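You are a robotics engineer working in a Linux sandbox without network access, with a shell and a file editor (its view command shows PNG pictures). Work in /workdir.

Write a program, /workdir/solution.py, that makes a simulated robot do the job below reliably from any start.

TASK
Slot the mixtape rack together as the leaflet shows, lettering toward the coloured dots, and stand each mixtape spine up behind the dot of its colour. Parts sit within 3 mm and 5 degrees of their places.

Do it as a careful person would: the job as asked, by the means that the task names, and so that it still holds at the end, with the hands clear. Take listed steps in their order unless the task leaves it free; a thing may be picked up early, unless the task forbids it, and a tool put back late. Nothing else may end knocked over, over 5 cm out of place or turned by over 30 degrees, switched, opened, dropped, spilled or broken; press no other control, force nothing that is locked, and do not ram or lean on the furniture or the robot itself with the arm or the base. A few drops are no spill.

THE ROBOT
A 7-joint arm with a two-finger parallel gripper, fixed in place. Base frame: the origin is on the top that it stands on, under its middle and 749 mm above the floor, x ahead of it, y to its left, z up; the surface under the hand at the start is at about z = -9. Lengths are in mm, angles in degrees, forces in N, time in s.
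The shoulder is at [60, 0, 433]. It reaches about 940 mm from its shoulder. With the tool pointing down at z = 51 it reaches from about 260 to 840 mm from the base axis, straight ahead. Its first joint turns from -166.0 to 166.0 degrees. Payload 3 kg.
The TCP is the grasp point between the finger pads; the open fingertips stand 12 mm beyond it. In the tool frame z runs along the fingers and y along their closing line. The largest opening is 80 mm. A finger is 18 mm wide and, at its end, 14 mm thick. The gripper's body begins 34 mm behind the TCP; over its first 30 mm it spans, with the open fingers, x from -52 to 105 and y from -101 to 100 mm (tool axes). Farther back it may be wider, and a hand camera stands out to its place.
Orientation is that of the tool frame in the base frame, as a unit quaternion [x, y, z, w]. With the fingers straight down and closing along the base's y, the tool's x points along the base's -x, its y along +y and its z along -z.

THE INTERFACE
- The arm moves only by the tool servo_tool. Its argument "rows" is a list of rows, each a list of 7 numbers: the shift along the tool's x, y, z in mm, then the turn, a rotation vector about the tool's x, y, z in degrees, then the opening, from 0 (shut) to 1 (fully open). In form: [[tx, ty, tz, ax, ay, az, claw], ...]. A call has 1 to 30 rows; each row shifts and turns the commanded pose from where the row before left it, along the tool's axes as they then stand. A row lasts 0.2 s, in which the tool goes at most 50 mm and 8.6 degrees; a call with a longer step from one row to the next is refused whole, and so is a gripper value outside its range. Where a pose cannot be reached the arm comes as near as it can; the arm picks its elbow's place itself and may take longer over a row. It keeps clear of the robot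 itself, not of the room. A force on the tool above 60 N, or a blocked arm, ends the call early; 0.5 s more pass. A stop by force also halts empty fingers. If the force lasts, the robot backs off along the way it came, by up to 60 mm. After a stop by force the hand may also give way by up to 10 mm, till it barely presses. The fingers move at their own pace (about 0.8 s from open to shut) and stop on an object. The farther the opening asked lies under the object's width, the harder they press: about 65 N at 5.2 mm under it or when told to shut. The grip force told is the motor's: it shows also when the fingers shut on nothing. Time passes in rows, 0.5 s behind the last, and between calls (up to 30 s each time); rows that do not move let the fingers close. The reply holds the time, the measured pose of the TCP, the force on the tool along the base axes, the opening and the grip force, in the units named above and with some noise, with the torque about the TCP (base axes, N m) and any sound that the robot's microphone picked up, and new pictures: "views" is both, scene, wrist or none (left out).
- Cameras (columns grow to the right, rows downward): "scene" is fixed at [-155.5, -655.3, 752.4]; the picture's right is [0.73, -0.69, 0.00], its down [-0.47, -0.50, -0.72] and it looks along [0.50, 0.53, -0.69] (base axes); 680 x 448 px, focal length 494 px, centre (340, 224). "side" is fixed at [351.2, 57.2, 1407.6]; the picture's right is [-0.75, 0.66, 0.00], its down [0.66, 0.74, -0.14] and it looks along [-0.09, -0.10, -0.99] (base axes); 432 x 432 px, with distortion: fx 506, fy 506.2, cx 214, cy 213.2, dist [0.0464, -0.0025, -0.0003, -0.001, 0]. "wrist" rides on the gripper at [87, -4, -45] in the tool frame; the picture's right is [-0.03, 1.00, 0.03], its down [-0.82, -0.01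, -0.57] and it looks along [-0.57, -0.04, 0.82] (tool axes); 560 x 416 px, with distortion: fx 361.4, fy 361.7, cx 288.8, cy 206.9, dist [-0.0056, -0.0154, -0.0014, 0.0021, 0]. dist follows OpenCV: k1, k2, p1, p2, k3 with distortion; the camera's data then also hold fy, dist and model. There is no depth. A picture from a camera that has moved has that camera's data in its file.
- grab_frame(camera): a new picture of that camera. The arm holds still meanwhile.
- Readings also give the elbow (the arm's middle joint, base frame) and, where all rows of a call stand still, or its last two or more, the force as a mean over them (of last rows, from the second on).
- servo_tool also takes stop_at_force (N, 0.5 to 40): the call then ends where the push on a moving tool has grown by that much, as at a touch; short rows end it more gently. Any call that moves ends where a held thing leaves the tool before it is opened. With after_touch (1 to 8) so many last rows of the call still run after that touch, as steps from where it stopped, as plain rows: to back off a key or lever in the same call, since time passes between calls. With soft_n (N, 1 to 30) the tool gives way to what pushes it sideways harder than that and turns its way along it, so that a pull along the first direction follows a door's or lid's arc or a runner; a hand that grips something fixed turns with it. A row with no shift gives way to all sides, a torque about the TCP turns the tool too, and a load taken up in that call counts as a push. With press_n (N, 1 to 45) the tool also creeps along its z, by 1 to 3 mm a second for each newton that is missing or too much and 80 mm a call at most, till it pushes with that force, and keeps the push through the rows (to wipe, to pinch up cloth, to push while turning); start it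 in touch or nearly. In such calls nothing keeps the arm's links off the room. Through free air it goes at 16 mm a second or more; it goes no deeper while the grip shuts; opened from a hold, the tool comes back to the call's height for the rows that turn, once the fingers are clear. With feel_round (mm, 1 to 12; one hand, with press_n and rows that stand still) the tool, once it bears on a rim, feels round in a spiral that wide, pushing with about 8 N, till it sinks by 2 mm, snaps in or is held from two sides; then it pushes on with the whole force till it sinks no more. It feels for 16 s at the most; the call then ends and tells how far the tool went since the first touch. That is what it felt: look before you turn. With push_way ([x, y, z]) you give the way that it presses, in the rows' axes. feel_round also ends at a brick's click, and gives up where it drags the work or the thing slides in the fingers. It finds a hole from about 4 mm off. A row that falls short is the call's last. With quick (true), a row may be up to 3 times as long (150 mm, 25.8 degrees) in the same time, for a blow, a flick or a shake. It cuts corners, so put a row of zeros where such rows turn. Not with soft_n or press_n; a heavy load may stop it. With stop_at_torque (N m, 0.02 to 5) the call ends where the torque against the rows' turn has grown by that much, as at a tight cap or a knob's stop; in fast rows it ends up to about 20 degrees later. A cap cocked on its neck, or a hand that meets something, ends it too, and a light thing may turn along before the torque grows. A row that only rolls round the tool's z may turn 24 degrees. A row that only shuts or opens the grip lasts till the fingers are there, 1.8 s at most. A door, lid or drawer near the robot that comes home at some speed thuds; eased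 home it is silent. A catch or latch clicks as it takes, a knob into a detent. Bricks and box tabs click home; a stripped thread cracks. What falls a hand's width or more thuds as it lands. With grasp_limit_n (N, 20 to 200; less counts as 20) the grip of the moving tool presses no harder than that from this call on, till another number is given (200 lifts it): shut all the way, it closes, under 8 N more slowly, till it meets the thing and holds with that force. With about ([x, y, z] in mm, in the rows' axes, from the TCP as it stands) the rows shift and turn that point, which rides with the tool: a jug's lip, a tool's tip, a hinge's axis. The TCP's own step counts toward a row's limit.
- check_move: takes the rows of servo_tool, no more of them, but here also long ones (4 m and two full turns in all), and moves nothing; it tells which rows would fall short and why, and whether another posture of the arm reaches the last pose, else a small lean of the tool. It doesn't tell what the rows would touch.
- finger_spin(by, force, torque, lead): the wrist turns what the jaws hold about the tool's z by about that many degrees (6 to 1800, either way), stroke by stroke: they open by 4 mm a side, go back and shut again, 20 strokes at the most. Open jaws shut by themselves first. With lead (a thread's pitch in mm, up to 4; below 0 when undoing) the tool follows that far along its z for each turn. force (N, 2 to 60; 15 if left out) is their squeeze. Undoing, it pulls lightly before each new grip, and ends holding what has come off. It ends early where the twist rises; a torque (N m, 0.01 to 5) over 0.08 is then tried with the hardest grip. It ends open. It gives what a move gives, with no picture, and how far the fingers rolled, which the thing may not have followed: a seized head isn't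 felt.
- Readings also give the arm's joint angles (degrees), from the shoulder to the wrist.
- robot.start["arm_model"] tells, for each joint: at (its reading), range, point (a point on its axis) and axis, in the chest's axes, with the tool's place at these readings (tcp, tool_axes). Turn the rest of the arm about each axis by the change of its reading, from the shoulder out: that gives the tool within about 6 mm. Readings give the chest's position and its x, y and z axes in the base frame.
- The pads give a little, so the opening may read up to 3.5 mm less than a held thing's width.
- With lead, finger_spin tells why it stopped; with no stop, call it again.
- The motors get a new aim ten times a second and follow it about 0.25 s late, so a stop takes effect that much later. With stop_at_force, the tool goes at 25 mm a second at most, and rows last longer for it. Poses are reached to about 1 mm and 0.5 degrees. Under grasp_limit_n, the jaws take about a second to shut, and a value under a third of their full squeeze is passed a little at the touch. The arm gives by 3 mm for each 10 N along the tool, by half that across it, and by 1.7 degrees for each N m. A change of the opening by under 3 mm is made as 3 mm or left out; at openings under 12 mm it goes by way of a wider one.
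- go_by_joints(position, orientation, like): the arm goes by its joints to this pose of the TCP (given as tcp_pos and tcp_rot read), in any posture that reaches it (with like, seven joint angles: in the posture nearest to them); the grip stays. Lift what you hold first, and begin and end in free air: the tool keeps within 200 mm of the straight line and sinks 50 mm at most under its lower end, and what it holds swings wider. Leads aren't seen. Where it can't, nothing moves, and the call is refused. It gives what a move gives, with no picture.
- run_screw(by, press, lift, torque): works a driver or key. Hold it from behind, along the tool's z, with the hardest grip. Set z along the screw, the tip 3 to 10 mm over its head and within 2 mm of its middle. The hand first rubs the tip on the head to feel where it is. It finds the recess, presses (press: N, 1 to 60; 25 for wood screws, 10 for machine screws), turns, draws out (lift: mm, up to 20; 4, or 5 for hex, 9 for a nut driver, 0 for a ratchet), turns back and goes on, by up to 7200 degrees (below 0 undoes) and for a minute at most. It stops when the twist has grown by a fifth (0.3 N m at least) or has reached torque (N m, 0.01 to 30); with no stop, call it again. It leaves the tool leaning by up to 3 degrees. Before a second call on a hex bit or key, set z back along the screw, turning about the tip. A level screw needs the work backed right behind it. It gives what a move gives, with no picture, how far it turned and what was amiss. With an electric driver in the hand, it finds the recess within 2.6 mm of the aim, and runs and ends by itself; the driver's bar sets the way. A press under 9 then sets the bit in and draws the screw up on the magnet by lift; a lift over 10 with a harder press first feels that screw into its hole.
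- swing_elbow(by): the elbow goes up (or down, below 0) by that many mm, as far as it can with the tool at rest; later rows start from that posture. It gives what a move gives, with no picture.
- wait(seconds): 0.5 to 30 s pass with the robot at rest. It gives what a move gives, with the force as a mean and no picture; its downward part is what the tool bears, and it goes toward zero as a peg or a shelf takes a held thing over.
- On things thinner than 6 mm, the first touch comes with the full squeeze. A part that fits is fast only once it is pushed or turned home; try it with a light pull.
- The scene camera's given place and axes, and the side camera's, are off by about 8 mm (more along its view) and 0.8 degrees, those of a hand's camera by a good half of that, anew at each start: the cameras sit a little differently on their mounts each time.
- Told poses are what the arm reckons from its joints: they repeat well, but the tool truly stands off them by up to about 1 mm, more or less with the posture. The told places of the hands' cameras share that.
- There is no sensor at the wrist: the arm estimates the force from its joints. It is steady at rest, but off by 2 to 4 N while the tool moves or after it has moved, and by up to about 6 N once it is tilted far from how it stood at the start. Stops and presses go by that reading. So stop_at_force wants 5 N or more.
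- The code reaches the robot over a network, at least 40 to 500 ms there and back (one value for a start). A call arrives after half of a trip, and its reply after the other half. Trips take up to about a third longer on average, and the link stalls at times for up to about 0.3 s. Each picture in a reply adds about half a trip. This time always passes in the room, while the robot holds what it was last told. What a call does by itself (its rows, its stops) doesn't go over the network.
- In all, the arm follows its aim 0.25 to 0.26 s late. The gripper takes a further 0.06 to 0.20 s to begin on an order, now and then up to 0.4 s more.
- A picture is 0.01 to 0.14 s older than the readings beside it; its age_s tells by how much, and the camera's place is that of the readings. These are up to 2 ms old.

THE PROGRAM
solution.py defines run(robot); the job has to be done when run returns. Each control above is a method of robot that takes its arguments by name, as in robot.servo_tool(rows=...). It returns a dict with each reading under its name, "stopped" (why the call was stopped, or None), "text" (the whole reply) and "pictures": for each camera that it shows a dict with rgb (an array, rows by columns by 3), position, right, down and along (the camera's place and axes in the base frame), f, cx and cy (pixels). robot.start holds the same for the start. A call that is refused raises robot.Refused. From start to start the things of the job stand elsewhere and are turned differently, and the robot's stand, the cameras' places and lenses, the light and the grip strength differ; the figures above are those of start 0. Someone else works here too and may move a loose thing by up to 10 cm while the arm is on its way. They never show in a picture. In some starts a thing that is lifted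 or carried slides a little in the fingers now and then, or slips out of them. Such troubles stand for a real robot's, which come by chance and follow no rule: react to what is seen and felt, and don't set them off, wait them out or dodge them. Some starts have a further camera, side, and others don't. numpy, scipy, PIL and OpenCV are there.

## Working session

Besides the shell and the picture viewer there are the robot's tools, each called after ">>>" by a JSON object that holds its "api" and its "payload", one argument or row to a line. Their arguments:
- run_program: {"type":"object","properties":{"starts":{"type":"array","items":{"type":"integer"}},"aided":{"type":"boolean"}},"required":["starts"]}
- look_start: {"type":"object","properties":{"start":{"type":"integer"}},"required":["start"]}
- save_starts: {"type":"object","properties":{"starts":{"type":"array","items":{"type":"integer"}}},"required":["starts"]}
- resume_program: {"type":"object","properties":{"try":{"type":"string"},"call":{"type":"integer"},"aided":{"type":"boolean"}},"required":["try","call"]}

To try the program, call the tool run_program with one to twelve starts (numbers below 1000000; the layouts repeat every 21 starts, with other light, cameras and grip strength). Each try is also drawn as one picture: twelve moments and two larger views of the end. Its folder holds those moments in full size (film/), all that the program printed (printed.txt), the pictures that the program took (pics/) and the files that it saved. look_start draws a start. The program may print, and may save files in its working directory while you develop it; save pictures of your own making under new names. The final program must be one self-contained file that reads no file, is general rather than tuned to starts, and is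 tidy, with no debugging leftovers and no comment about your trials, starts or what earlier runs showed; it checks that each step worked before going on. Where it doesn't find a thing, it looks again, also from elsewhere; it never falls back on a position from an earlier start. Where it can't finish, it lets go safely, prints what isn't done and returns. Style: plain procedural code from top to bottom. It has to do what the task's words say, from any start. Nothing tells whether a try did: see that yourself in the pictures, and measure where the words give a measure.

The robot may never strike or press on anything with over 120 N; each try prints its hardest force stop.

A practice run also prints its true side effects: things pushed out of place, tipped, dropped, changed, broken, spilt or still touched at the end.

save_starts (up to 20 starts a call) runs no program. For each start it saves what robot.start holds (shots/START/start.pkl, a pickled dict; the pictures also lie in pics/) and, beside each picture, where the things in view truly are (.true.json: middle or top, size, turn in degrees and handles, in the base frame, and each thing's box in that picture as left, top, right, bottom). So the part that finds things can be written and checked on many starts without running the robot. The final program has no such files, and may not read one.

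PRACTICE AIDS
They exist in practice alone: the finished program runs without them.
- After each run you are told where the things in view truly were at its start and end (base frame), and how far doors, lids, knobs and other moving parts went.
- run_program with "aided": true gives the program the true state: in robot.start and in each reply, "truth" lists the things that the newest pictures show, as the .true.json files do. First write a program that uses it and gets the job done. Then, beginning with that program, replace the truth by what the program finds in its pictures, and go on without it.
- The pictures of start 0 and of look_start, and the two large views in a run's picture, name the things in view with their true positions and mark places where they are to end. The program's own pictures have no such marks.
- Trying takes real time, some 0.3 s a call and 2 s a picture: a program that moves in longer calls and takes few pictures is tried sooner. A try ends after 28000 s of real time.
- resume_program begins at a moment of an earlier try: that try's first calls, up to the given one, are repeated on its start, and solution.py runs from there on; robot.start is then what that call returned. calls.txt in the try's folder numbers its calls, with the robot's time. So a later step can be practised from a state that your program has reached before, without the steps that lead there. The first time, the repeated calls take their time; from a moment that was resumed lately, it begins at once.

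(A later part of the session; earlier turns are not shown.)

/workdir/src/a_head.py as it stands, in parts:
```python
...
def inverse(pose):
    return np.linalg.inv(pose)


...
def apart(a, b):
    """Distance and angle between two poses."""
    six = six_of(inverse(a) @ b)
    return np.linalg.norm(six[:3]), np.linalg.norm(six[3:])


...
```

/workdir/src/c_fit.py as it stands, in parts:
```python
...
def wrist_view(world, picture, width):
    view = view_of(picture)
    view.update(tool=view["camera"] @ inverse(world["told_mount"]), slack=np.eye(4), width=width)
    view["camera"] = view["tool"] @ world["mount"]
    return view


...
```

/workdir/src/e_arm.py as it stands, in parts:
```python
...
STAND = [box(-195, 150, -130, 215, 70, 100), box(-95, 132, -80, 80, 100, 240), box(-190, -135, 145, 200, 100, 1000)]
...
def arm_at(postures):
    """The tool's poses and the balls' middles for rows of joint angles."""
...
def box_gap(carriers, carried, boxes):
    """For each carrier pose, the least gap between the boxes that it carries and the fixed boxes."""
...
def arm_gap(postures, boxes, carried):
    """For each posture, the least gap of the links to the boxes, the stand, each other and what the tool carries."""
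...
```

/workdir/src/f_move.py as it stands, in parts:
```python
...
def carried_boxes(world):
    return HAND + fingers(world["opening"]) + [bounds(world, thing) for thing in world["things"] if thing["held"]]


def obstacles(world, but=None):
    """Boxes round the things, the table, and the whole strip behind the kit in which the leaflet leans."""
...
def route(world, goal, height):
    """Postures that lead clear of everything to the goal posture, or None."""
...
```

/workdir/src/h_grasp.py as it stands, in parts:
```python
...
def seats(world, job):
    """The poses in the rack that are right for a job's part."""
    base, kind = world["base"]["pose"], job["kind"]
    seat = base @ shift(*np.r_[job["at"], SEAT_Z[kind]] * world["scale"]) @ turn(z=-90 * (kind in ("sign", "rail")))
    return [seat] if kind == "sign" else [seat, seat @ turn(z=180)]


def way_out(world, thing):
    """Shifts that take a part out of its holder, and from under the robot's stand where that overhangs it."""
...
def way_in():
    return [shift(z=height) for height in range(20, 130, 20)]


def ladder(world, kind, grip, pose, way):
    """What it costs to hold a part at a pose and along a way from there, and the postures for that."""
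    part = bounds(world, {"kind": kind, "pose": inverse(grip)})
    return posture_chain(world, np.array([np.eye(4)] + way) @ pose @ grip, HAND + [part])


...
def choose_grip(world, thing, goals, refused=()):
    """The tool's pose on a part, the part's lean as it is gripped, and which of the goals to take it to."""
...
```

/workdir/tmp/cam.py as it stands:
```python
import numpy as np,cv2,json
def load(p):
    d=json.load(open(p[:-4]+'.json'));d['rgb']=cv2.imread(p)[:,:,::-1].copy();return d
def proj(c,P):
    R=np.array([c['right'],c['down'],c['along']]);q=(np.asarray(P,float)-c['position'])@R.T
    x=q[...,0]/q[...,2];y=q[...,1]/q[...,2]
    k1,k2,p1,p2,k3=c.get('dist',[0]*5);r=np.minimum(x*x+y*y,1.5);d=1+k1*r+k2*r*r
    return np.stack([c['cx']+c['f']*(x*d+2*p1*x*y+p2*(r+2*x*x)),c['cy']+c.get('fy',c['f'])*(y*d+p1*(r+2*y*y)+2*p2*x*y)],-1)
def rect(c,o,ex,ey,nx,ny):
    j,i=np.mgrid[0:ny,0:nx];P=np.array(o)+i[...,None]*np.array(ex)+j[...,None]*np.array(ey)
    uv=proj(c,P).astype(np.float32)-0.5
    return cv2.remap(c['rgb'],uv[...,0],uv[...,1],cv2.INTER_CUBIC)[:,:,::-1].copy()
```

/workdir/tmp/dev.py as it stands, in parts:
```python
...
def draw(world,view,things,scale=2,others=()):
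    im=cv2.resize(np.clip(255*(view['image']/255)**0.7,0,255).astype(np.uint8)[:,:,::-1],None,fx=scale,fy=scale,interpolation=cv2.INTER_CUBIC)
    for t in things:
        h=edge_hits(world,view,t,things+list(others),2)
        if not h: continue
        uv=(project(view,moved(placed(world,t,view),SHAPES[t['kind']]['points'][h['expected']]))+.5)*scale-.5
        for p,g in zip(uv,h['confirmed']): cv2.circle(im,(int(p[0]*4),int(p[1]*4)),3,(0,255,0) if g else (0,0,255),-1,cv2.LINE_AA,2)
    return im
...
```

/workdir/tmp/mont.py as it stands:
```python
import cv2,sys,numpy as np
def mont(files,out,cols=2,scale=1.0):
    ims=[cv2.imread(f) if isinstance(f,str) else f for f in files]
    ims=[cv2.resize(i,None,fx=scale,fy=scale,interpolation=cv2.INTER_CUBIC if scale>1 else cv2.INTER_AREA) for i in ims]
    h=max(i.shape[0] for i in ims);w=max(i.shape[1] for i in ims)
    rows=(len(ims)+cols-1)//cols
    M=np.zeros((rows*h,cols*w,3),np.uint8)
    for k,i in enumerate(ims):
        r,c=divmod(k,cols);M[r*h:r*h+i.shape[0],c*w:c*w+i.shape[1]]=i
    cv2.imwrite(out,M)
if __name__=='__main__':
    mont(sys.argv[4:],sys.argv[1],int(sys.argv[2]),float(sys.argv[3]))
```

>>> {"api": "run_program", "payload": {
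  "starts": [21,1,4,7,8,9],
  "aided": true
}}

```text
start 21: the program ran to its end; ended at 291 s after 130 calls; force stops 0; side effects: wj rack rail is still touched; picture: runs/016_start21/film.png
truly, at the start (base frame, mm): rack divider middle [371.0, 243.0, 29.0], turned 169.0 degrees; rack divider middle [363.0, 199.0, 29.0], turned 169.0 degrees; rack divider middle [355.0, 155.0, 29.0], turned 169.0 degrees; rack divider middle [346.0, 111.0, 29.0], turned 169.0 degrees; front rail middle [179.0, -73.0, 17.0], turned 83.0 degrees; rack sign middle [428.0, -128.0, 47.0], turned 79.0 degrees; red mixtape middle [309.0, -476.0, 33.0], turned 169.0 degrees; orange mixtape middle [180.0, -398.0, 33.0], turned 169.0 degrees; yellow mixtape middle [322.0, -406.0, 33.0], turned 169.0 degrees; green mixtape middle [187.0, -362.0, 33.0], turned 169.0 degrees; teal mixtape middle [335.0, -336.0, 33.0], turned 169.0 degrees; blue mixtape middle [174.0, -433.0, 33.0], turned 169.0 degrees; purple mixtape middle [315.0, -441.0, 33.0], turned 169.0 degrees; pink mixtape middle [328.0, -371.0, 33.0], turned 169.0 degrees; white mixtape middle [193.0, -327.0, 33.0], turned 168.0 degrees; mixtape rack leaflet middle [621.0, 20.0, 128.0], turned -98.0 degrees
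truly, at the end (base frame, mm): rack divider middle [277.0, -260.0, 34.0], turned 170.0 degrees; rack divider middle [296.0, -157.0, 34.0], turned 170.0 degrees; rack divider middle [316.0, -54.0, 33.0], turned 170.0 degrees; rack divider middle [335.0, 50.0, 33.0], turned 170.0 degrees; front rail middle [179.0, -72.0, 18.0], turned 83.0 degrees; rack sign middle [362.0, -115.0, 75.0], turned -100.0 degrees; red mixtape middle [309.0, -476.0, 33.0], turned 169.0 degrees; orange mixtape middle [180.0, -397.0, 33.0], turned 169.0 degrees; yellow mixtape middle [322.0, -406.0, 33.0], turned 169.0 degrees; green mixtape middle [187.0, -362.0, 33.0], turned 169.0 degrees; teal mixtape middle [335.0, -336.0, 33.0], turned 169.0 degrees; blue mixtape middle [173.0, -432.0, 33.0], turned 169.0 degrees; purple mixtape middle [315.0, -441.0, 33.0], turned 169.0 degrees; pink mixtape middle [328.0, -371.0, 33.0], turned 169.0 degrees; white mixtape middle [193.0, -327.0, 33.0], turned 168.0 degrees; tape rack base middle [306.0, -105.0, 16.0], turned -101.0 degrees
{'kind': 'rail', 'at': (-61.1, 0)} it is stuck in its holder

start 1: the program ran to its end; ended at 120 s after 52 calls; force stops 0; side effects: wj rack wall2 is still touched; picture: runs/016_start1/film.png
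truly, at the start (base frame, mm): rack divider middle [313.0, 48.0, 29.0], turned 174.0 degrees; rack divider middle [309.0, 3.0, 29.0], turned 174.0 degrees; rack divider middle [304.0, -43.0, 29.0], turned -5.0 degrees; rack divider middle [300.0, -89.0, 29.0], turned 174.0 degrees; front rail middle [152.0, -299.0, 17.0], turned 84.0 degrees; rack sign middle [404.0, -324.0, 48.0], turned 84.0 degrees; red mixtape middle [313.0, -688.0, 33.0], turned 174.0 degrees; orange mixtape middle [176.0, -620.0, 33.0], turned 174.0 degrees; yellow mixtape middle [320.0, -616.0, 33.0], turned 174.0 degrees; green mixtape middle [179.0, -584.0, 33.0], turned 174.0 degrees; teal mixtape middle [328.0, -543.0, 33.0], turned 174.0 degrees; blue mixtape middle [172.0, -656.0, 33.0], turned 174.0 degrees; purple mixtape middle [317.0, -652.0, 33.0], turned -6.0 degrees; pink mixtape middle [324.0, -579.0, 33.0], turned 174.0 degrees; white mixtape middle [183.0, -547.0, 33.0], turned 174.0 degrees; mixtape rack leaflet middle [567.0, -162.0, 117.0], turned -94.0 degrees
truly, at the end (base frame, mm): rack divider middle [313.0, 48.0, 29.0], turned 174.0 degrees; rack divider middle [309.0, 3.0, 29.0], turned 174.0 degrees; rack divider middle [305.0, -44.0, 168.0], turned -5.0 degrees; rack divider middle [294.0, -152.0, 34.0], turned 174.0 degrees; front rail middle [152.0, -299.0, 17.0], turned 84.0 degrees; rack sign middle [404.0, -324.0, 48.0], turned 84.0 degrees; red mixtape middle [313.0, -688.0, 33.0], turned 174.0 degrees; orange mixtape middle [176.0, -620.0, 33.0], turned 174.0 degrees; yellow mixtape middle [320.0, -616.0, 33.0], turned 174.0 degrees; green mixtape middle [179.0, -584.0, 33.0], turned 174.0 degrees; teal mixtape middle [328.0, -543.0, 33.0], turned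 174.0 degrees; blue mixtape middle [172.0, -656.0, 33.0], turned 174.0 degrees; purple mixtape middle [317.0, -652.0, 33.0], turned -6.0 degrees; pink mixtape middle [324.0, -579.0, 33.0], turned 174.0 degrees; white mixtape middle [183.0, -547.0, 33.0], turned 174.0 degrees; mixtape rack leaflet middle [567.0, -162.0, 117.0], turned -94.0 degrees
{'kind': 'divider', 'at': (0, 56.1)} the arm refused a move (it found no way there; nothing moved)

start 4: the program ran to its end; ended at 57 s after 30 calls; force stops 0; side effects: wj rack wall3 is still touched; picture: runs/016_start4/film.png
truly, at the start (base frame, mm): rack divider middle [238.0, -577.0, 31.0], turned -7.0 degrees; rack divider middle [244.0, -529.0, 31.0], turned -7.0 degrees; rack divider middle [250.0, -482.0, 31.0], turned -7.0 degrees; rack divider middle [256.0, -435.0, 31.0], turned -7.0 degrees; front rail middle [414.0, -220.0, 18.0], turned -106.0 degrees; rack sign middle [154.0, -188.0, 50.0], turned -97.0 degrees; red mixtape middle [257.0, 188.0, 35.0], turned -7.0 degrees; orange mixtape middle [398.0, 114.0, 35.0], turned -7.0 degrees; yellow mixtape middle [247.0, 113.0, 35.0], turned -7.0 degrees; green mixtape middle [393.0, 76.0, 35.0], turned -7.0 degrees; teal mixtape middle [238.0, 38.0, 35.0], turned 173.0 degrees; blue mixtape middle [402.0, 151.0, 35.0], turned -7.0 degrees; purple mixtape middle [252.0, 151.0, 35.0], turned -7.0 degrees; pink mixtape middle [252.0, 75.0, 35.0], turned -7.0 degrees; white mixtape middle [389.0, 39.0, 35.0], turned -7.0 degrees; tape rack base middle [284.0, -204.0, 17.0], turned 83.0 degrees
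truly, at the end (base frame, mm): rack divider middle [238.0, -577.0, 31.0], turned -7.0 degrees; rack divider middle [244.0, -529.0, 31.0], turned -7.0 degrees; rack divider middle [250.0, -482.0, 31.0], turned -7.0 degrees; rack divider middle [253.0, -436.0, 31.0], turned -7.0 degrees; front rail middle [414.0, -220.0, 18.0], turned -106.0 degrees; rack sign middle [154.0, -188.0, 50.0], turned -97.0 degrees; red mixtape middle [257.0, 188.0, 35.0], turned -7.0 degrees; orange mixtape middle [398.0, 114.0, 35.0], turned -7.0 degrees; yellow mixtape middle [247.0, 113.0, 35.0], turned -7.0 degrees; green mixtape middle [393.0, 76.0, 35.0], turned -7.0 degrees; teal mixtape middle [238.0, 38.0, 35.0], turned 173.0 degrees; blue mixtape middle [402.0, 151.0, 35.0], turned -7.0 degrees; purple mixtape middle [252.0, 151.0, 35.0], turned -7.0 degrees; pink mixtape middle [252.0, 75.0, 35.0], turned -7.0 degrees; white mixtape middle [389.0, 39.0, 35.0], turned -7.0 degrees; tape rack base middle [284.0, -204.0, 17.0], turned 83.0 degrees
{'kind': 'divider', 'at': (0, 168.25)} it slipped out of the fingers

start 7: the program ran to its end; ended at 300 s after 115 calls; force stops 0; side effects: wj swift foot tipped; wj swift collar tipped; wj swift knob tipped; wj rack sign is still touched; picture: runs/016_start7/film.png
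truly, at the start (base frame, mm): rack divider middle [345.0, 132.0, 36.0], turned 171.0 degrees; rack divider middle [346.0, 85.0, 36.0], turned 172.0 degrees; rack divider middle [331.0, 42.0, 36.0], turned 171.0 degrees; rack divider middle [324.0, -4.0, 36.0], turned 171.0 degrees; front rail middle [166.0, -204.0, 24.0], turned 81.0 degrees; rack sign middle [414.0, -243.0, 55.0], turned 81.0 degrees; red mixtape middle [304.0, -599.0, 40.0], turned 171.0 degrees; orange mixtape middle [171.0, -524.0, 40.0], turned 172.0 degrees; yellow mixtape middle [315.0, -528.0, 40.0], turned 171.0 degrees; green mixtape middle [177.0, -488.0, 40.0], turned 171.0 degrees; teal mixtape middle [326.0, -456.0, 40.0], turned 171.0 degrees; blue mixtape middle [165.0, -559.0, 40.0], turned 171.0 degrees; purple mixtape middle [309.0, -563.0, 40.0], turned 171.0 degrees; pink mixtape middle [320.0, -492.0, 40.0], turned -10.0 degrees; white mixtape middle [182.0, -452.0, 40.0], turned 171.0 degrees; tape rack base middle [290.0, -223.0, 23.0], turned -99.0 degrees
truly, at the end (base frame, mm): rack divider middle [265.0, -382.0, 41.0], turned -9.0 degrees; rack divider middle [281.0, -277.0, 41.0], turned 171.0 degrees; rack divider middle [298.0, -172.0, 41.0], turned 171.0 degrees; rack divider middle [314.0, -66.0, 41.0], turned 171.0 degrees; front rail middle [166.0, -204.0, 24.0], turned 81.0 degrees; rack sign middle [347.0, -233.0, 94.0], turned -99.0 degrees; red mixtape middle [304.0, -599.0, 40.0], turned 171.0 degrees; orange mixtape middle [171.0, -524.0, 40.0], turned 172.0 degrees; yellow mixtape middle [315.0, -528.0, 40.0], turned 171.0 degrees; green mixtape middle [177.0, -488.0, 40.0], turned 171.0 degrees; teal mixtape middle [326.0, -456.0, 40.0], turned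 171.0 degrees; blue mixtape middle [165.0, -559.0, 40.0], turned 171.0 degrees; purple mixtape middle [309.0, -563.0, 40.0], turned 171.0 degrees; pink mixtape middle [320.0, -492.0, 40.0], turned -10.0 degrees; white mixtape middle [182.0, -452.0, 40.0], turned 171.0 degrees; tape rack base middle [290.0, -223.0, 23.0], turned -99.0 degrees
{'kind': 'sign', 'at': (61.1, 0)} it does not go in

start 8: the program ran to its end; ended at 281 s after 115 calls; force stops 0; side effects: wj rack sign is still touched; picture: runs/016_start8/film.png
truly, at the start (base frame, mm): rack divider middle [330.0, 103.0, 36.0], turned 167.0 degrees; rack divider middle [320.0, 58.0, 36.0], turned 167.0 degrees; rack divider middle [310.0, 13.0, 36.0], turned 167.0 degrees; rack divider middle [300.0, -33.0, 36.0], turned 167.0 degrees; front rail middle [126.0, -225.0, 23.0], turned 77.0 degrees; rack sign middle [375.0, -281.0, 54.0], turned 77.0 degrees; red mixtape middle [239.0, -634.0, 40.0], turned 167.0 degrees; orange mixtape middle [109.0, -549.0, 40.0], turned 167.0 degrees; yellow mixtape middle [255.0, -563.0, 40.0], turned 167.0 degrees; green mixtape middle [118.0, -513.0, 40.0], turned 167.0 degrees; teal mixtape middle [271.0, -491.0, 40.0], turned 167.0 degrees; blue mixtape middle [101.0, -585.0, 40.0], turned 167.0 degrees; purple mixtape middle [247.0, -599.0, 40.0], turned 167.0 degrees; pink mixtape middle [263.0, -527.0, 40.0], turned 167.0 degrees; white mixtape middle [126.0, -477.0, 40.0], turned 167.0 degrees; tape rack base middle [250.0, -253.0, 22.0], turned -103.0 degrees
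truly, at the end (base frame, mm): rack divider middle [215.0, -412.0, 40.0], turned 167.0 degrees; rack divider middle [238.0, -306.0, 40.0], turned 167.0 degrees; rack divider middle [262.0, -201.0, 40.0], turned 167.0 degrees; rack divider middle [286.0, -95.0, 40.0], turned 167.0 degrees; front rail middle [126.0, -225.0, 23.0], turned 77.0 degrees; rack sign middle [308.0, -268.0, 99.0], turned -103.0 degrees; red mixtape middle [239.0, -634.0, 40.0], turned 167.0 degrees; orange mixtape middle [110.0, -549.0, 40.0], turned 167.0 degrees; yellow mixtape middle [255.0, -563.0, 40.0], turned 167.0 degrees; green mixtape middle [118.0, -513.0, 40.0], turned 167.0 degrees; teal mixtape middle [271.0, -491.0, 40.0], turned 167.0 degrees; blue mixtape middle [101.0, -585.0, 40.0], turned 167.0 degrees; purple mixtape middle [247.0, -599.0, 40.0], turned 167.0 degrees; pink mixtape middle [263.0, -527.0, 40.0], turned 167.0 degrees; white mixtape middle [126.0, -477.0, 40.0], turned 167.0 degrees; tape rack base middle [250.0, -253.0, 22.0], turned -103.0 degrees
{'kind': 'sign', 'at': (61.1, 0)} it does not go in

start 9: the program ran to its end; ended at 327 s after 134 calls; force stops 0; side effects: wj rack rail is still touched; picture: runs/016_start9/film.png
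truly, at the start (base frame, mm): rack divider middle [274.0, 185.0, 35.0], turned -168.0 degrees; rack divider middle [284.0, 139.0, 35.0], turned -168.0 degrees; rack divider middle [294.0, 92.0, 35.0], turned -168.0 degrees; rack divider middle [304.0, 45.0, 35.0], turned -168.0 degrees; front rail middle [225.0, -211.0, 22.0], turned 102.0 degrees; rack sign middle [482.0, -156.0, 54.0], turned 102.0 degrees; red mixtape middle [508.0, -546.0, 39.0], turned -168.0 degrees; orange mixtape middle [350.0, -522.0, 39.0], turned -168.0 degrees; yellow mixtape middle [492.0, -472.0, 39.0], turned -168.0 degrees; green mixtape middle [333.0, -487.0, 39.0], turned -168.0 degrees; teal mixtape middle [476.0, -398.0, 39.0], turned -168.0 degrees; blue mixtape middle [358.0, -559.0, 39.0], turned -168.0 degrees; purple mixtape middle [500.0, -509.0, 39.0], turned -168.0 degrees; pink mixtape middle [484.0, -435.0, 39.0], turned -168.0 degrees; white mixtape middle [334.0, -448.0, 39.0], turned -168.0 degrees; tape rack base middle [353.0, -183.0, 21.0], turned -78.0 degrees
truly, at the end (base frame, mm): rack divider middle [388.0, -346.0, 40.0], turned -168.0 degrees; rack divider middle [365.0, -238.0, 40.0], turned -168.0 degrees; rack divider middle [341.0, -128.0, 40.0], turned -168.0 degrees; rack divider middle [318.0, -19.0, 40.0], turned -168.0 degrees; front rail middle [294.0, -196.0, 62.0], turned 102.0 degrees; rack sign middle [413.0, -169.0, 85.0], turned -78.0 degrees; red mixtape middle [508.0, -546.0, 39.0], turned -168.0 degrees; orange mixtape middle [350.0, -522.0, 39.0], turned -168.0 degrees; yellow mixtape middle [492.0, -472.0, 39.0], turned -168.0 degrees; green mixtape middle [333.0, -488.0, 39.0], turned -168.0 degrees; teal mixtape middle [476.0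, -398.0, 39.0], turned -168.0 degrees; blue mixtape middle [358.0, -559.0, 39.0], turned -168.0 degrees; purple mixtape middle [500.0, -509.0, 39.0], turned -168.0 degrees; pink mixtape middle [484.0, -435.0, 39.0], turned -168.0 degrees; white mixtape middle [334.0, -448.0, 39.0], turned -168.0 degrees; tape rack base middle [353.0, -183.0, 21.0], turned -78.0 degrees
{'kind': 'rail', 'at': (-61.1, 0)} it does not go in
```

```bash
cd /workdir; for s in 21 4 7 8 9; do echo == $s; grep -v -e cand -e snap -e base_in runs/016_start$s/log.txt | tac | sed '/^take/q' | tac | cut -c1-220; done; grep -h -e ' end ' -e pressed runs/016_start{21,1,7,8,9}/log.txt | awk '{printf "%s %s %s %s %s| ", $1,$3,$4,$8,$11} /pressed/{n++; if(n%2==0)print ""}'
```

```text
== 21
take rail [105.00 0.00 27.75 0.00 180.00 0.00] 0 0 8 15.9
  refit rail  [-0.21 0.09 -0.16 0.51 0.03 -0.02] 0.91 42
  width 5.0 5.624885765027953 [-0.1, 2.0, 3.6] [-0.10 0.28 -0.22 -0.08 0.17 0.15]
  !! 282.2 {'stopped in row 4': "the force on the tool changed by as much as was asked; the commanded pose now lies on the row's line, as far along as the tool got"} STOP
  stuck [-1.3, 2.1, 3.8] 5.0 STOP
  !! 286.6 {'stopped in row 14': "the force on the tool changed by as much as was asked; the commanded pose now lies on the row's line, as far along as the tool got"} STOP
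  stuck [-2.3, 1.8, 1.8] 5.0 STOP
  !! 291.1 {'stopped in row 10': "the force on the tool changed by as much as was asked; the commanded pose now lies on the row's line, as far along as the tool got"} STOP
== 4
take divider [0.00 0.00 53.61 0.00 180.00 0.00] 0 1 8 0.5
  refit divider  [-0.41 -0.01 0.08 0.13 -0.02 -0.09] 0.98 50
  width 7.8 7.948938844647557 [0.8, 0.4, -0.3] [-0.16 -0.08 0.29 0.21 0.05 -0.00]
  !! 56.7 {'stopped in row 1': 'the held thing left the tool; the commanded pose is now the measured one'} stopped in row 1: the held thing left the tool; the commanded pose is now the measured one
  lifted [-0.9, 2.3, 1.0] 0.0 stopped in row 1: the held thing left the tool; the commanded pose is now the measured one
== 7
take sign [15.00 0.00 87.13 0.00 180.00 0.00] 0 0 8 1.5
  refit sign  [-0.38 2.27 0.07 0.53 -0.03 -0.01] 0.96 48
  width 5.2 5.7078498254905 [-0.2, -0.9, -0.3] [-0.10 0.16 -0.21 -0.29 0.07 -0.20]
  lifted [-1.0, -1.0, -2.7] 5.2 None
  refit sign held [-2.48 0.28 1.75 -0.07 2.12 0.05] 0.74 30
  refit base  [2.16 1.30 -0.19 -0.09 -0.10 -0.03] 0.96 166
  refit sign held [-0.21 -0.23 0.89 0.00 -1.00 -0.33] 0.98 29
  refit base  [0.11 0.54 -0.39 0.00 -0.12 0.01] 0.93 155
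  off [-0.93 -0.26 45.06 0.10 -0.67 -0.43] None
  !! 298.9 {'stopped in row 21': "the force on the tool changed by as much as was asked; the commanded pose now lies on the row's line, as far along as the tool got"} STOP
  end [-0.38 -0.28 13.76 0.23 -0.34 0.06] STOP [-0.7, 0.5, -1.4]
== 8
take sign [-15.00 0.00 88.42 -180.00 0.00 0.00] 0 0 8 1.7
  refit sign  [0.29 1.38 0.11 0.86 0.04 0.06] 0.9 45
  width 5.9 5.785054602668313 [1.3, 0.6, 0.4] [-0.09 -0.04 -0.74 -0.19 -0.03 0.11]
  lifted [-0.4, -0.6, -1.8] 5.9 None
  refit sign held [0.50 0.41 0.80 0.13 -0.81 -0.31] 0.34 22
  refit base  [-0.11 -0.16 -0.52 0.04 -0.10 0.00] 0.99 146
  refit sign held [-2.68 0.13 2.23 0.29 -0.96 -0.03] 0.97 25
  refit base  [0.14 -0.12 0.49 -0.06 -0.13 0.04] 0.97 136
  off [-2.96 -0.76 45.32 -0.02 -0.89 -0.25] None
  !! 279.7 {'stopped in row 19': "the force on the tool changed by as much as was asked; the commanded pose now lies on the row's line, as far along as the tool got"} STOP
  end [-0.59 -0.06 18.89 0.07 -0.23 -0.25] STOP [-0.8, -0.2, -1.3]
== 9
take rail [15.00 0.00 29.86 -0.00 -170.00 -0.00] 0 0 8 4.3
  refit rail  [-0.00 0.00 -0.17 0.00 -0.01 -0.01] 0.99 9
  width 6.1 5.976737238594766 [1.5, -0.1, 0.0] [-0.45 -0.30 0.19 0.09 0.11 -0.07]
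  lifted [0.3, 0.0, -2.9] 6.1 None
  refit rail held [0.00 -0.25 0.16 0.02 0.27 0.01] 0.86 4
  refit base  [-0.35 -0.35 -0.21 0.03 0.03 0.02] 0.89 178
  refit rail held [-0.00 -0.02 0.15 0.00 0.09 -0.01] 0.86 4
  refit base  [0.11 -0.12 -0.02 -0.05 0.03 -0.04] 0.86 115
  off [-0.74 -0.44 43.98 -0.11 0.20 0.12] None
  !! 326.6 {'stopped in row 23': "the force on the tool changed by as much as was asked; the commanded pose now lies on the row's line, as far along as the tool got"} STOP
  end [-1.22 -0.46 10.32 0.07 -0.40 0.09] STOP [0.6, 2.9, 2.3]
end 0.04 1.20 None 5.5]| pressed -0.14 -0.49 None 24.5]| end 0.13 0.06 None 9.2]| pressed 0.12 -0.04 None 24.8]| 
end 0.08 0.15 STOP 0.7]| pressed 0.08 -0.05 None 17.4]| end -0.11 0.11 None 2.6]| pressed -0.01 -0.39 None 17.3]| 
end 0.23 0.38 STOP 0.3]| pressed 0.54 0.20 None 17.3]| end 0.29 -0.16 None 3.3]| pressed 0.43 -1.75 None 16.2]| 
end 0.34 13.66 STOP 0.0]| pressed 0.24 0.00 None 22.5]| end -0.24 -0.38 None 2.5]| pressed -0.33 -0.48 None 20.3]| 
end 0.29 1.19 None 3.7]| pressed 0.34 0.42 None 19.7]| end -0.06 -0.35 None 2.0]| pressed 0.03 -0.45 None 15.4]| 
end -0.28 13.76 STOP -1.4]| end 0.04 0.43 STOP 1.2]| pressed -0.02 -0.13 None 18.8]| end 0.27 0.62 None -0.4]| pressed 0.17 -0.57 None 18.5]| 
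end 0.31 -0.20 None 0.2]| pressed 0.62 -0.55 None 23.1]| end -0.27 12.48 STOP -2.6]| pressed 0.15 -0.75 None 12.5]| 
end -0.06 18.89 STOP -1.3]| end -0.02 0.34 None 5.7]| pressed -0.34 -0.98 None 23.1]| end -0.12 0.46 None 5.7]| pressed 0.09 -0.75 None 21.9]| 
end -0.33 0.91 None 5.5]| pressed -0.34 -0.82 None 21.2]| end -0.52 2.86 None 7.9]| pressed -0.25 -1.49 None 18.2]| 
end 0.01 0.35 None 3.4]| pressed -0.03 0.23 None 16.7]| end -0.46 10.32 STOP 2.3]| 
```

```bash
cd /workdir; cat >> tmp/dev.py <<'E'
def snaps(d):
    out=[];f=open(d+'/snaps.pkl','rb');pics=sorted(glob.glob(d+'/pics/*wrist.png'),key=lambda p:int(os.path.basename(p).split('_')[0]))[1:]
    for p in pics:
        try: w,width=pickle.load(f)
        except EOFError: break
        out.append((w,p,width))
    return out
def snapview(S,k):
    w,p,width=S[k];return w,wrist_view(w,load(p),width)
E
cat > tmp/ov.py <<'E'
exec(open('tmp/dev.py').read())
ims=[]
for a in sys.argv[3:]:
    d,ks=a.split(':');S=snaps(sorted(glob.glob('runs/*'+d))[-1])
    for k in ks.split(','):
        k=int(k);w,v=snapview(S,k-1 if k>0 else k);ims.append(draw(w,v,w['things']))
mont(ims,'tmp/m.png',int(sys.argv[1]),float(sys.argv[2])/2)
E
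python3 tmp/ov.py 3 1.15 start7:-2,-1 start8:-2,-1 start9:-3,-1
```

```text
(no output)
```

View /workdir/tmp/m.png

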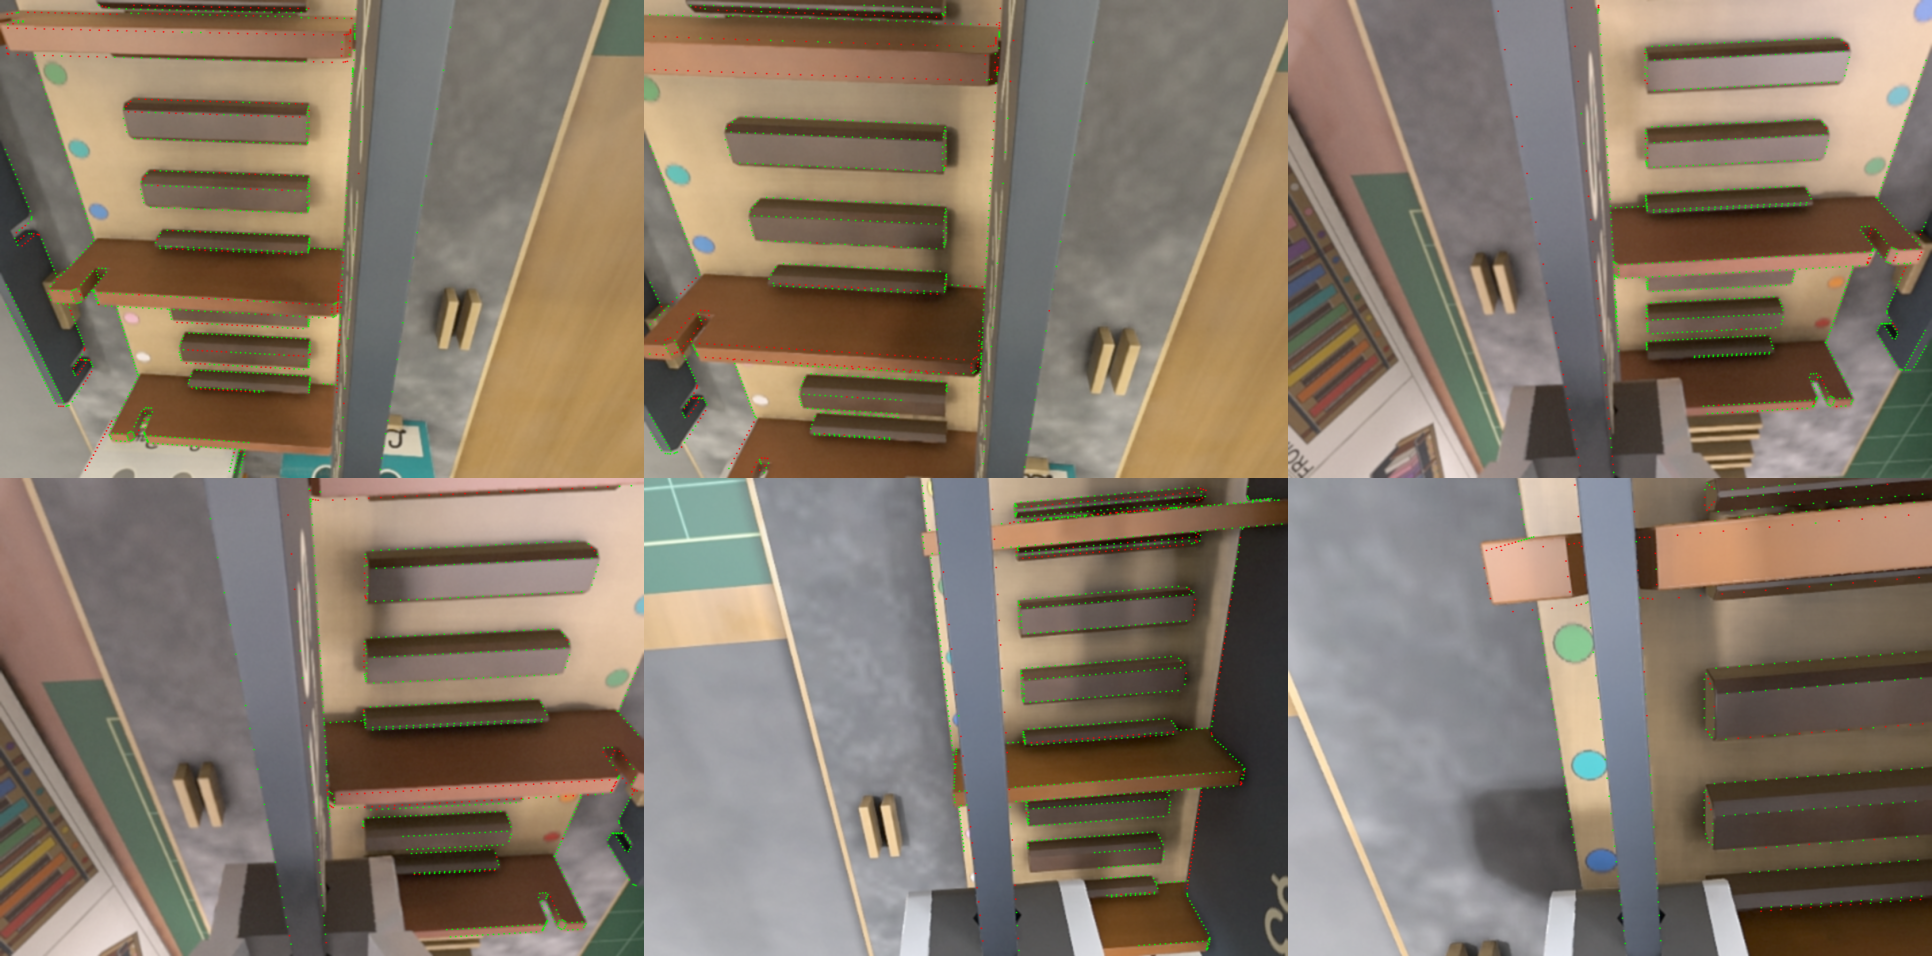

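```bash
cd /workdir; grep -e take -e held runs/016_start{1,8,7}/log.txt | cut -d: -f2 | cut -c1-90; tail -3 runs/016_start1/calls.txt; cat > tmp/t3.py <<'E'
exec(open('tmp/dev.py').read())
S=snaps('runs/016_start1');w=S[-1][0]
part=min([t for t in w['things'] if t['kind']=='divider' and not t.get('seated')],key=lambda t:apart(t['pose'],w['base']['pose'])[0])
job=dict(kind='divider',at=(0,56.1));grip,lean,n=choose_grip(w,part,seats(w,job))
A=ladder(w,'divider',grip,part['pose'],way_out(w,part))[1];w['posture']=A[-1];part.update(held=True,pose=inverse(grip));w['opening']=0
B=ladder(w,'divider',grip,seats(w,job)[n],way_in())[1];print(A[[0,-1]],B[[0,-1]],route(w,B[-1],135),S[-1][0]['posture'])
P=np.linspace(A[-1],B[-1],6);print(arm_at(P)[0][:,:3,3],arm_gap(P,obstacles(w),carried_boxes(w)),box_gap(arm_at(P)[0],carried_boxes(w),STAND))
E
python3 tmp/t3.py
```

```text
take divider [0.00 0.00 51.19 -0.00 -160.00 -0.00] 0 0 8 4.4
  refit divider held [0.21 -0.18 -0.43 -0.10 -0.08 -0.08] 0.95 47
  refit divider held [-0.36 0.03 -0.40 -0.02 0.35 0.02] 0.97 47
take divider [0.00 0.00 51.19 0.00 180.00 0.00] 0 0 8 4.4
take divider [-14.00 0.00 51.81 177.27 -0.00 31.26] 0 1 8 5.8
  refit divider held [-0.53 0.23 -0.64 -0.15 0.15 0.06] 0.99 41
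  refit divider held [-1.06 -0.01 0.87 0.06 0.97 0.04] 0.98 42
take divider [0.00 0.00 51.81 177.27 -0.00 31.26] 0 1 8 4.7
  refit divider held [-0.78 0.16 -0.06 -0.16 0.13 0.07] 0.93 47
  refit divider held [-0.01 0.02 -0.03 0.04 -0.09 0.01] 0.96 47
take divider [-14.00 0.00 51.81 179.32 -0.00 15.69] 0 1 8 4.1
  refit divider held [-0.79 0.16 -0.44 -0.18 0.09 0.08] 0.95 39
  refit divider held [-0.04 -0.04 0.14 0.00 0.05 0.03] 0.97 39
take divider [-7.00 0.00 51.81 179.32 -0.00 15.69] 0 1 8 3.1
  refit divider held [-0.39 0.17 -0.26 -0.16 -0.02 0.07] 0.92 44
  refit divider held [0.16 -0.03 -0.04 -0.02 -0.13 0.01] 0.95 44
take sign [-15.00 0.00 88.42 -180.00 0.00 0.00] 0 0 8 1.7
  refit sign held [0.50 0.41 0.80 0.13 -0.81 -0.31] 0.34 22
  refit sign held [-2.68 0.13 2.23 0.29 -0.96 -0.03] 0.97 25
take divider [-7.00 0.00 51.03 177.27 -0.00 31.26] 0 1 8 4.6
  refit divider held [-0.11 -0.09 0.46 0.66 -0.01 -0.26] 0.99 49
  refit divider held [-0.34 0.57 0.36 0.36 0.42 -0.30] 0.9 49
take divider [0.00 0.00 51.03 -0.00 -170.00 -0.00] 0 0 8 4.1
  refit divider held [-0.41 1.03 -0.06 0.14 0.46 -0.19] 0.96 53
  refit divider held [-0.03 -0.28 -0.04 -0.20 0.02 -0.10] 0.89 53
take divider [-14.00 0.00 51.03 -180.00 0.00 0.00] 0 1 8 3.0
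  refit divider held [-1.48 -0.00 0.54 0.07 1.18 0.22] 0.45 29
  refit divider held [2.26 -0.56 2.99 -0.07 -1.33 -0.13] 0.64 46
take divider [0.00 0.00 51.03 -180.00 0.00 0.00] 0 1 8 2.0
  refit divider held [-0.04 -0.08 0.28 0.68 0.07 -0.32] 0.97 51
  refit divider held [0.05 0.12 -0.12 0.10 -0.08 -0.05] 0.96 51
take sign [15.00 0.00 87.13 0.00 180.00 0.00] 0 0 8 1.5
  refit sign held [-2.48 0.28 1.75 -0.07 2.12 0.05] 0.74 30
  refit sign held [-0.21 -0.23 0.89 0.00 -1.00 -0.33] 0.98 29
49 110.5 s servo_tool
50 113.0 s servo_tool
51 119.0 s servo_tool
[[ -28.97   34.43    4.55  148.66 -141.32    3.46  -59.  ]
 [  28.58   10.98  -46.41  153.24 -156.08  -21.05  -35.  ]] [[-48.19  31.66  -1.38 157.78  -2.96  -9.18 -41.  ]
 [-38.78   2.35  -9.96 165.9    0.74  12.06 -44.  ]] [array([-38.78,   2.35,  -9.96, 165.9 ,   0.74,  12.06, -44.  ])] [  28.58   10.98  -46.41  153.24 -156.08  -21.05  -35.  ]
[[ 303.37  -43.66  193.48]
 [ 361.52  -35.75  189.4 ]
 [ 406.06  -85.51  193.7 ]
 [ 404.46 -163.99  195.12]
 [ 355.06 -230.49  189.42]
 [ 283.42 -258.14  178.96]] [102.9   80.66  71.21  88.46  92.81  86.73] [ 78.82 123.17 146.51 161.44 137.1  117.24]
```

```bash
cd /workdir; grep -v -e cand -e '!!' runs/016_start7/log.txt | sed -n '4,70p' | grep -v -e lifted -e pressed| cut -c1-100 | awk '/snap/{printf "%s",$2; next}{print}'; python3 tmp/ov.py 3 1.15 start7:11,12,18,19,20,23
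cat src/[a-e]_*.py > solution.py; cat >> solution.py <<'E'
def run(robot):
    np.set_printoptions(suppress=True,precision=1,linewidth=170)
    a=np.array(robot.start['joint angles']);b=np.array([-38.78,2.35,-9.96,165.9,0.74,12.06,-44]);print(a)
    for f in (1,.75,.5,.25,1):
        q=a+(b-a)*f;T=arm_at(q)[0][0]
        try: print(f,robot.go_by_joints(position=T[:3,3].tolist(),orientation=Rotation.from_matrix(T[:3,:3]).as_quat().tolist(),like=q.tolist())['joint angles'],q)
        except robot.Refused as e: print(f,e)
E
```

```text
3base_in 0.81 0.9 455 [281.22 -231.94 17.79 0.46 0.52 172.26]
base_in 0.82 0.97 392 [298.36 -218.64 16.38 -0.15 -0.56 172.22]
456789mount [-2.37 -3.32 2.01 0.27 -0.68 0.90] 0.9513083042484132 [290.89 -223.37 20.31 -0.02 0.14 -8.82]
take divider [-7.00 0.00 51.03 177.27 -0.00 31.26] 0 1 8 4.6
10  refit divider  [-1.43 -0.88 0.04 -0.24 -0.03 0.19] 0.95 53
  width 6.6 7.610466433987319 [-1.3, -1.2, 1.5] [0.21 0.17 0.07 0.21 -0.08 0.18]
11  refit divider held [-0.11 -0.09 0.46 0.66 -0.01 -0.26] 0.99 49
  refit base  [1.39 -0.05 0.55 -0.02 0.04 0.13] 0.97 221
12  refit divider held [-0.34 0.57 0.36 0.36 0.42 -0.30] 0.9 49
  refit base  [0.43 0.60 -0.29 0.08 0.10 -0.00] 0.91 133
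  off [0.27 1.55 37.00 0.46 0.69 -0.48] None
  end [-0.91 0.34 13.66 -0.03 0.20 -0.10] STOP [0.5, -1.3, 0.0]
13  refit divider  [-0.14 -0.37 -0.61 -0.18 -0.27 0.30] 0.95 49
take divider [0.00 0.00 51.03 -0.00 -170.00 -0.00] 0 0 8 4.1
14  refit divider  [-0.84 -0.18 0.42 -0.99 -0.11 0.07] 0.85 71
  width 6.5 7.610466433987319 [-1.0, -0.2, 2.0] [-0.11 0.59 -0.24 0.02 -0.03 -0.01]
15  refit divider held [-0.41 1.03 -0.06 0.14 0.46 -0.19] 0.96 53
  refit base  [-2.83 -0.22 -0.13 -0.15 0.02 -0.06] 0.94 287
16  refit divider held [-0.03 -0.28 -0.04 -0.20 0.02 -0.10] 0.89 53
  refit base  [0.64 0.80 -0.02 0.17 0.06 0.03] 0.87 197
  off [-1.28 -1.25 35.61 -0.50 -0.11 -0.29] None
  end [-0.57 -0.24 -0.38 0.09 0.04 0.12] None [0.0, -0.9, 2.5]
17  refit divider  [-0.61 0.08 0.11 0.66 -0.08 0.14] 0.98 73
take divider [-14.00 0.00 51.03 -180.00 0.00 0.00] 0 1 8 3.0
18  refit divider  [1.30 0.43 -1.39 0.87 -0.15 0.64] 0.78 77
  width 6.6 7.610466433987319 [-0.4, 0.7, 0.2] [0.06 0.23 -0.34 -0.02 0.07 -0.06]
19  refit divider held [-1.48 -0.00 0.54 0.07 1.18 0.22] 0.45 29
  refit base  [-2.77 -0.05 -0.14 -0.07 0.00 -0.05] 0.91 198
20  refit divider held [2.26 -0.56 2.99 -0.07 -1.33 -0.13] 0.64 46
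  refit base  [1.00 0.57 0.17 0.13 -0.06 0.03] 0.86 175
  off [4.00 -0.27 39.27 0.07 -1.41 -0.01] None
  end [0.02 0.29 1.19 0.22 -0.37 -0.01] None [1.9, -1.3, 3.7]
21  refit divider  [0.69 -0.07 -0.48 -0.18 0.32 -0.16] 1.0 72
take divider [0.00 0.00 51.03 -180.00 0.00 0.00] 0 1 8 2.0
22  refit divider  [1.06 -0.40 0.47 0.58 -0.15 0.19] 0.99 90
  width 6.2 7.610466433987319 [0.8, 0.4, 0.2] [-0.18 -0.19 -0.60 -0.07 -0.00 -0.17]
23  refit divider held [-0.04 -0.08 0.28 0.68 0.07 -0.32] 0.97 51
  refit base  [-1.21 -0.18 0.13 -0.01 0.08 -0.01] 0.93 101
24
```

View /workdir/tmp/m.png

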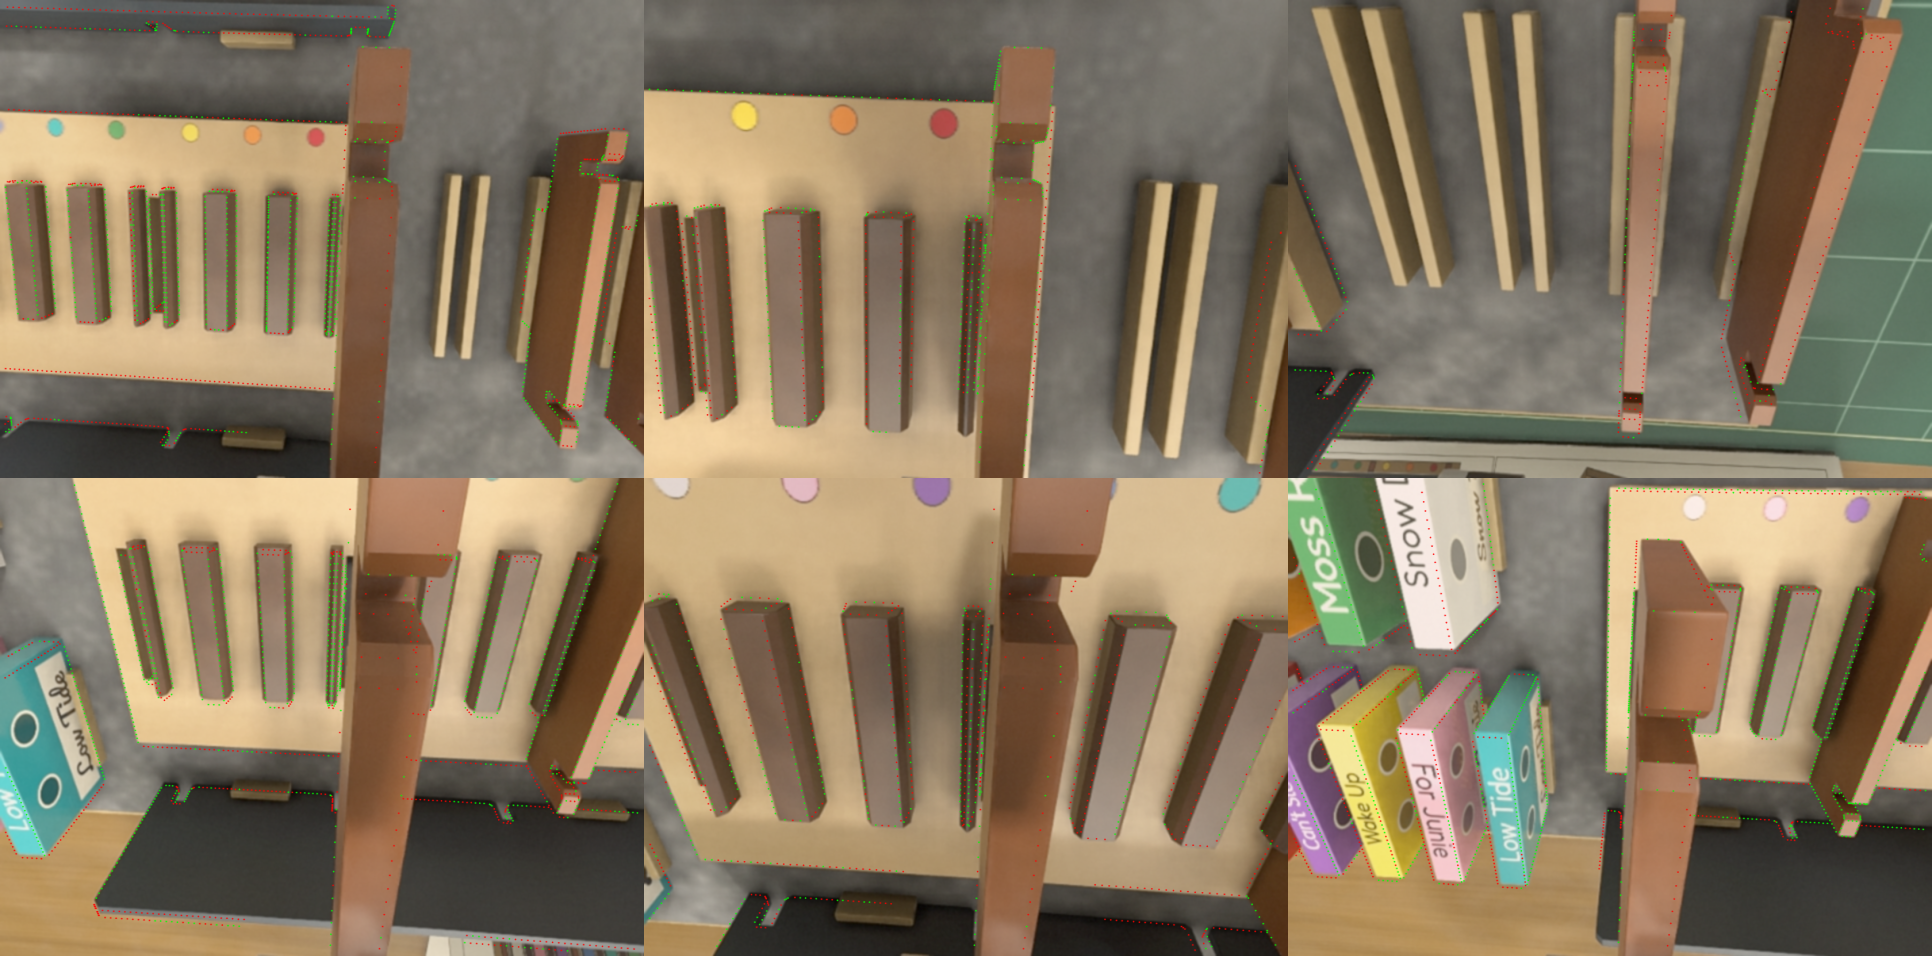

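>>> {"api": "resume_program", "payload": {
  "try": "016_start1",
  "call": 51,
  "aided": true
}}

```text
start 1: the program ran to its end; ended at 123 s after 5 calls; force stops 0; side effects: wj rack wall2 is still touched; picture: runs/017_start1/film.png
truly, at the start (base frame, mm): rack divider middle [313.0, 48.0, 29.0], turned 174.0 degrees; rack divider middle [309.0, 3.0, 29.0], turned 174.0 degrees; rack divider middle [304.0, -43.0, 29.0], turned -5.0 degrees; rack divider middle [300.0, -89.0, 29.0], turned 174.0 degrees; front rail middle [152.0, -299.0, 17.0], turned 84.0 degrees; rack sign middle [404.0, -324.0, 48.0], turned 84.0 degrees; red mixtape middle [313.0, -688.0, 33.0], turned 174.0 degrees; orange mixtape middle [176.0, -620.0, 33.0], turned 174.0 degrees; yellow mixtape middle [320.0, -616.0, 33.0], turned 174.0 degrees; green mixtape middle [179.0, -584.0, 33.0], turned 174.0 degrees; teal mixtape middle [328.0, -543.0, 33.0], turned 174.0 degrees; blue mixtape middle [172.0, -656.0, 33.0], turned 174.0 degrees; purple mixtape middle [317.0, -652.0, 33.0], turned -6.0 degrees; pink mixtape middle [324.0, -579.0, 33.0], turned 174.0 degrees; white mixtape middle [183.0, -547.0, 33.0], turned 174.0 degrees; mixtape rack leaflet middle [567.0, -162.0, 117.0], turned -94.0 degrees
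truly, at the end (base frame, mm): rack divider middle [313.0, 48.0, 29.0], turned 174.0 degrees; rack divider middle [309.0, 3.0, 29.0], turned 174.0 degrees; rack divider middle [380.0, -49.0, 163.0], turned -50.0 degrees; rack divider middle [294.0, -152.0, 34.0], turned 174.0 degrees; front rail middle [152.0, -299.0, 17.0], turned 84.0 degrees; rack sign middle [404.0, -324.0, 48.0], turned 84.0 degrees; red mixtape middle [313.0, -688.0, 33.0], turned 174.0 degrees; orange mixtape middle [176.0, -620.0, 33.0], turned 174.0 degrees; yellow mixtape middle [320.0, -616.0, 33.0], turned 174.0 degrees; green mixtape middle [179.0, -584.0, 33.0], turned 174.0 degrees; teal mixtape middle [328.0, -543.0, 33.0], turned 174.0 degrees; blue mixtape middle [172.0, -656.0, 33.0], turned 174.0 degrees; purple mixtape middle [317.0, -652.0, 33.0], turned -6.0 degrees; pink mixtape middle [324.0, -579.0, 33.0], turned 174.0 degrees; white mixtape middle [183.0, -547.0, 33.0], turned 174.0 degrees; mixtape rack leaflet middle [567.0, -162.0, 117.0], turned -94.0 degrees
[  38.5   13.1  -56.8  153.7 -151.1  -21.3  -39.9]
1 it found no way there; nothing moved
0.75 it found no way there; nothing moved
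0.5 it found no way there; nothing moved
0.25 [18.9, 10.6, -44.8, 156.3, -114.5, -13.4, -39.5] [  19.2   10.4  -45.1  156.8 -113.1  -13.   -40.9]
1 it found no way there; nothing moved
```

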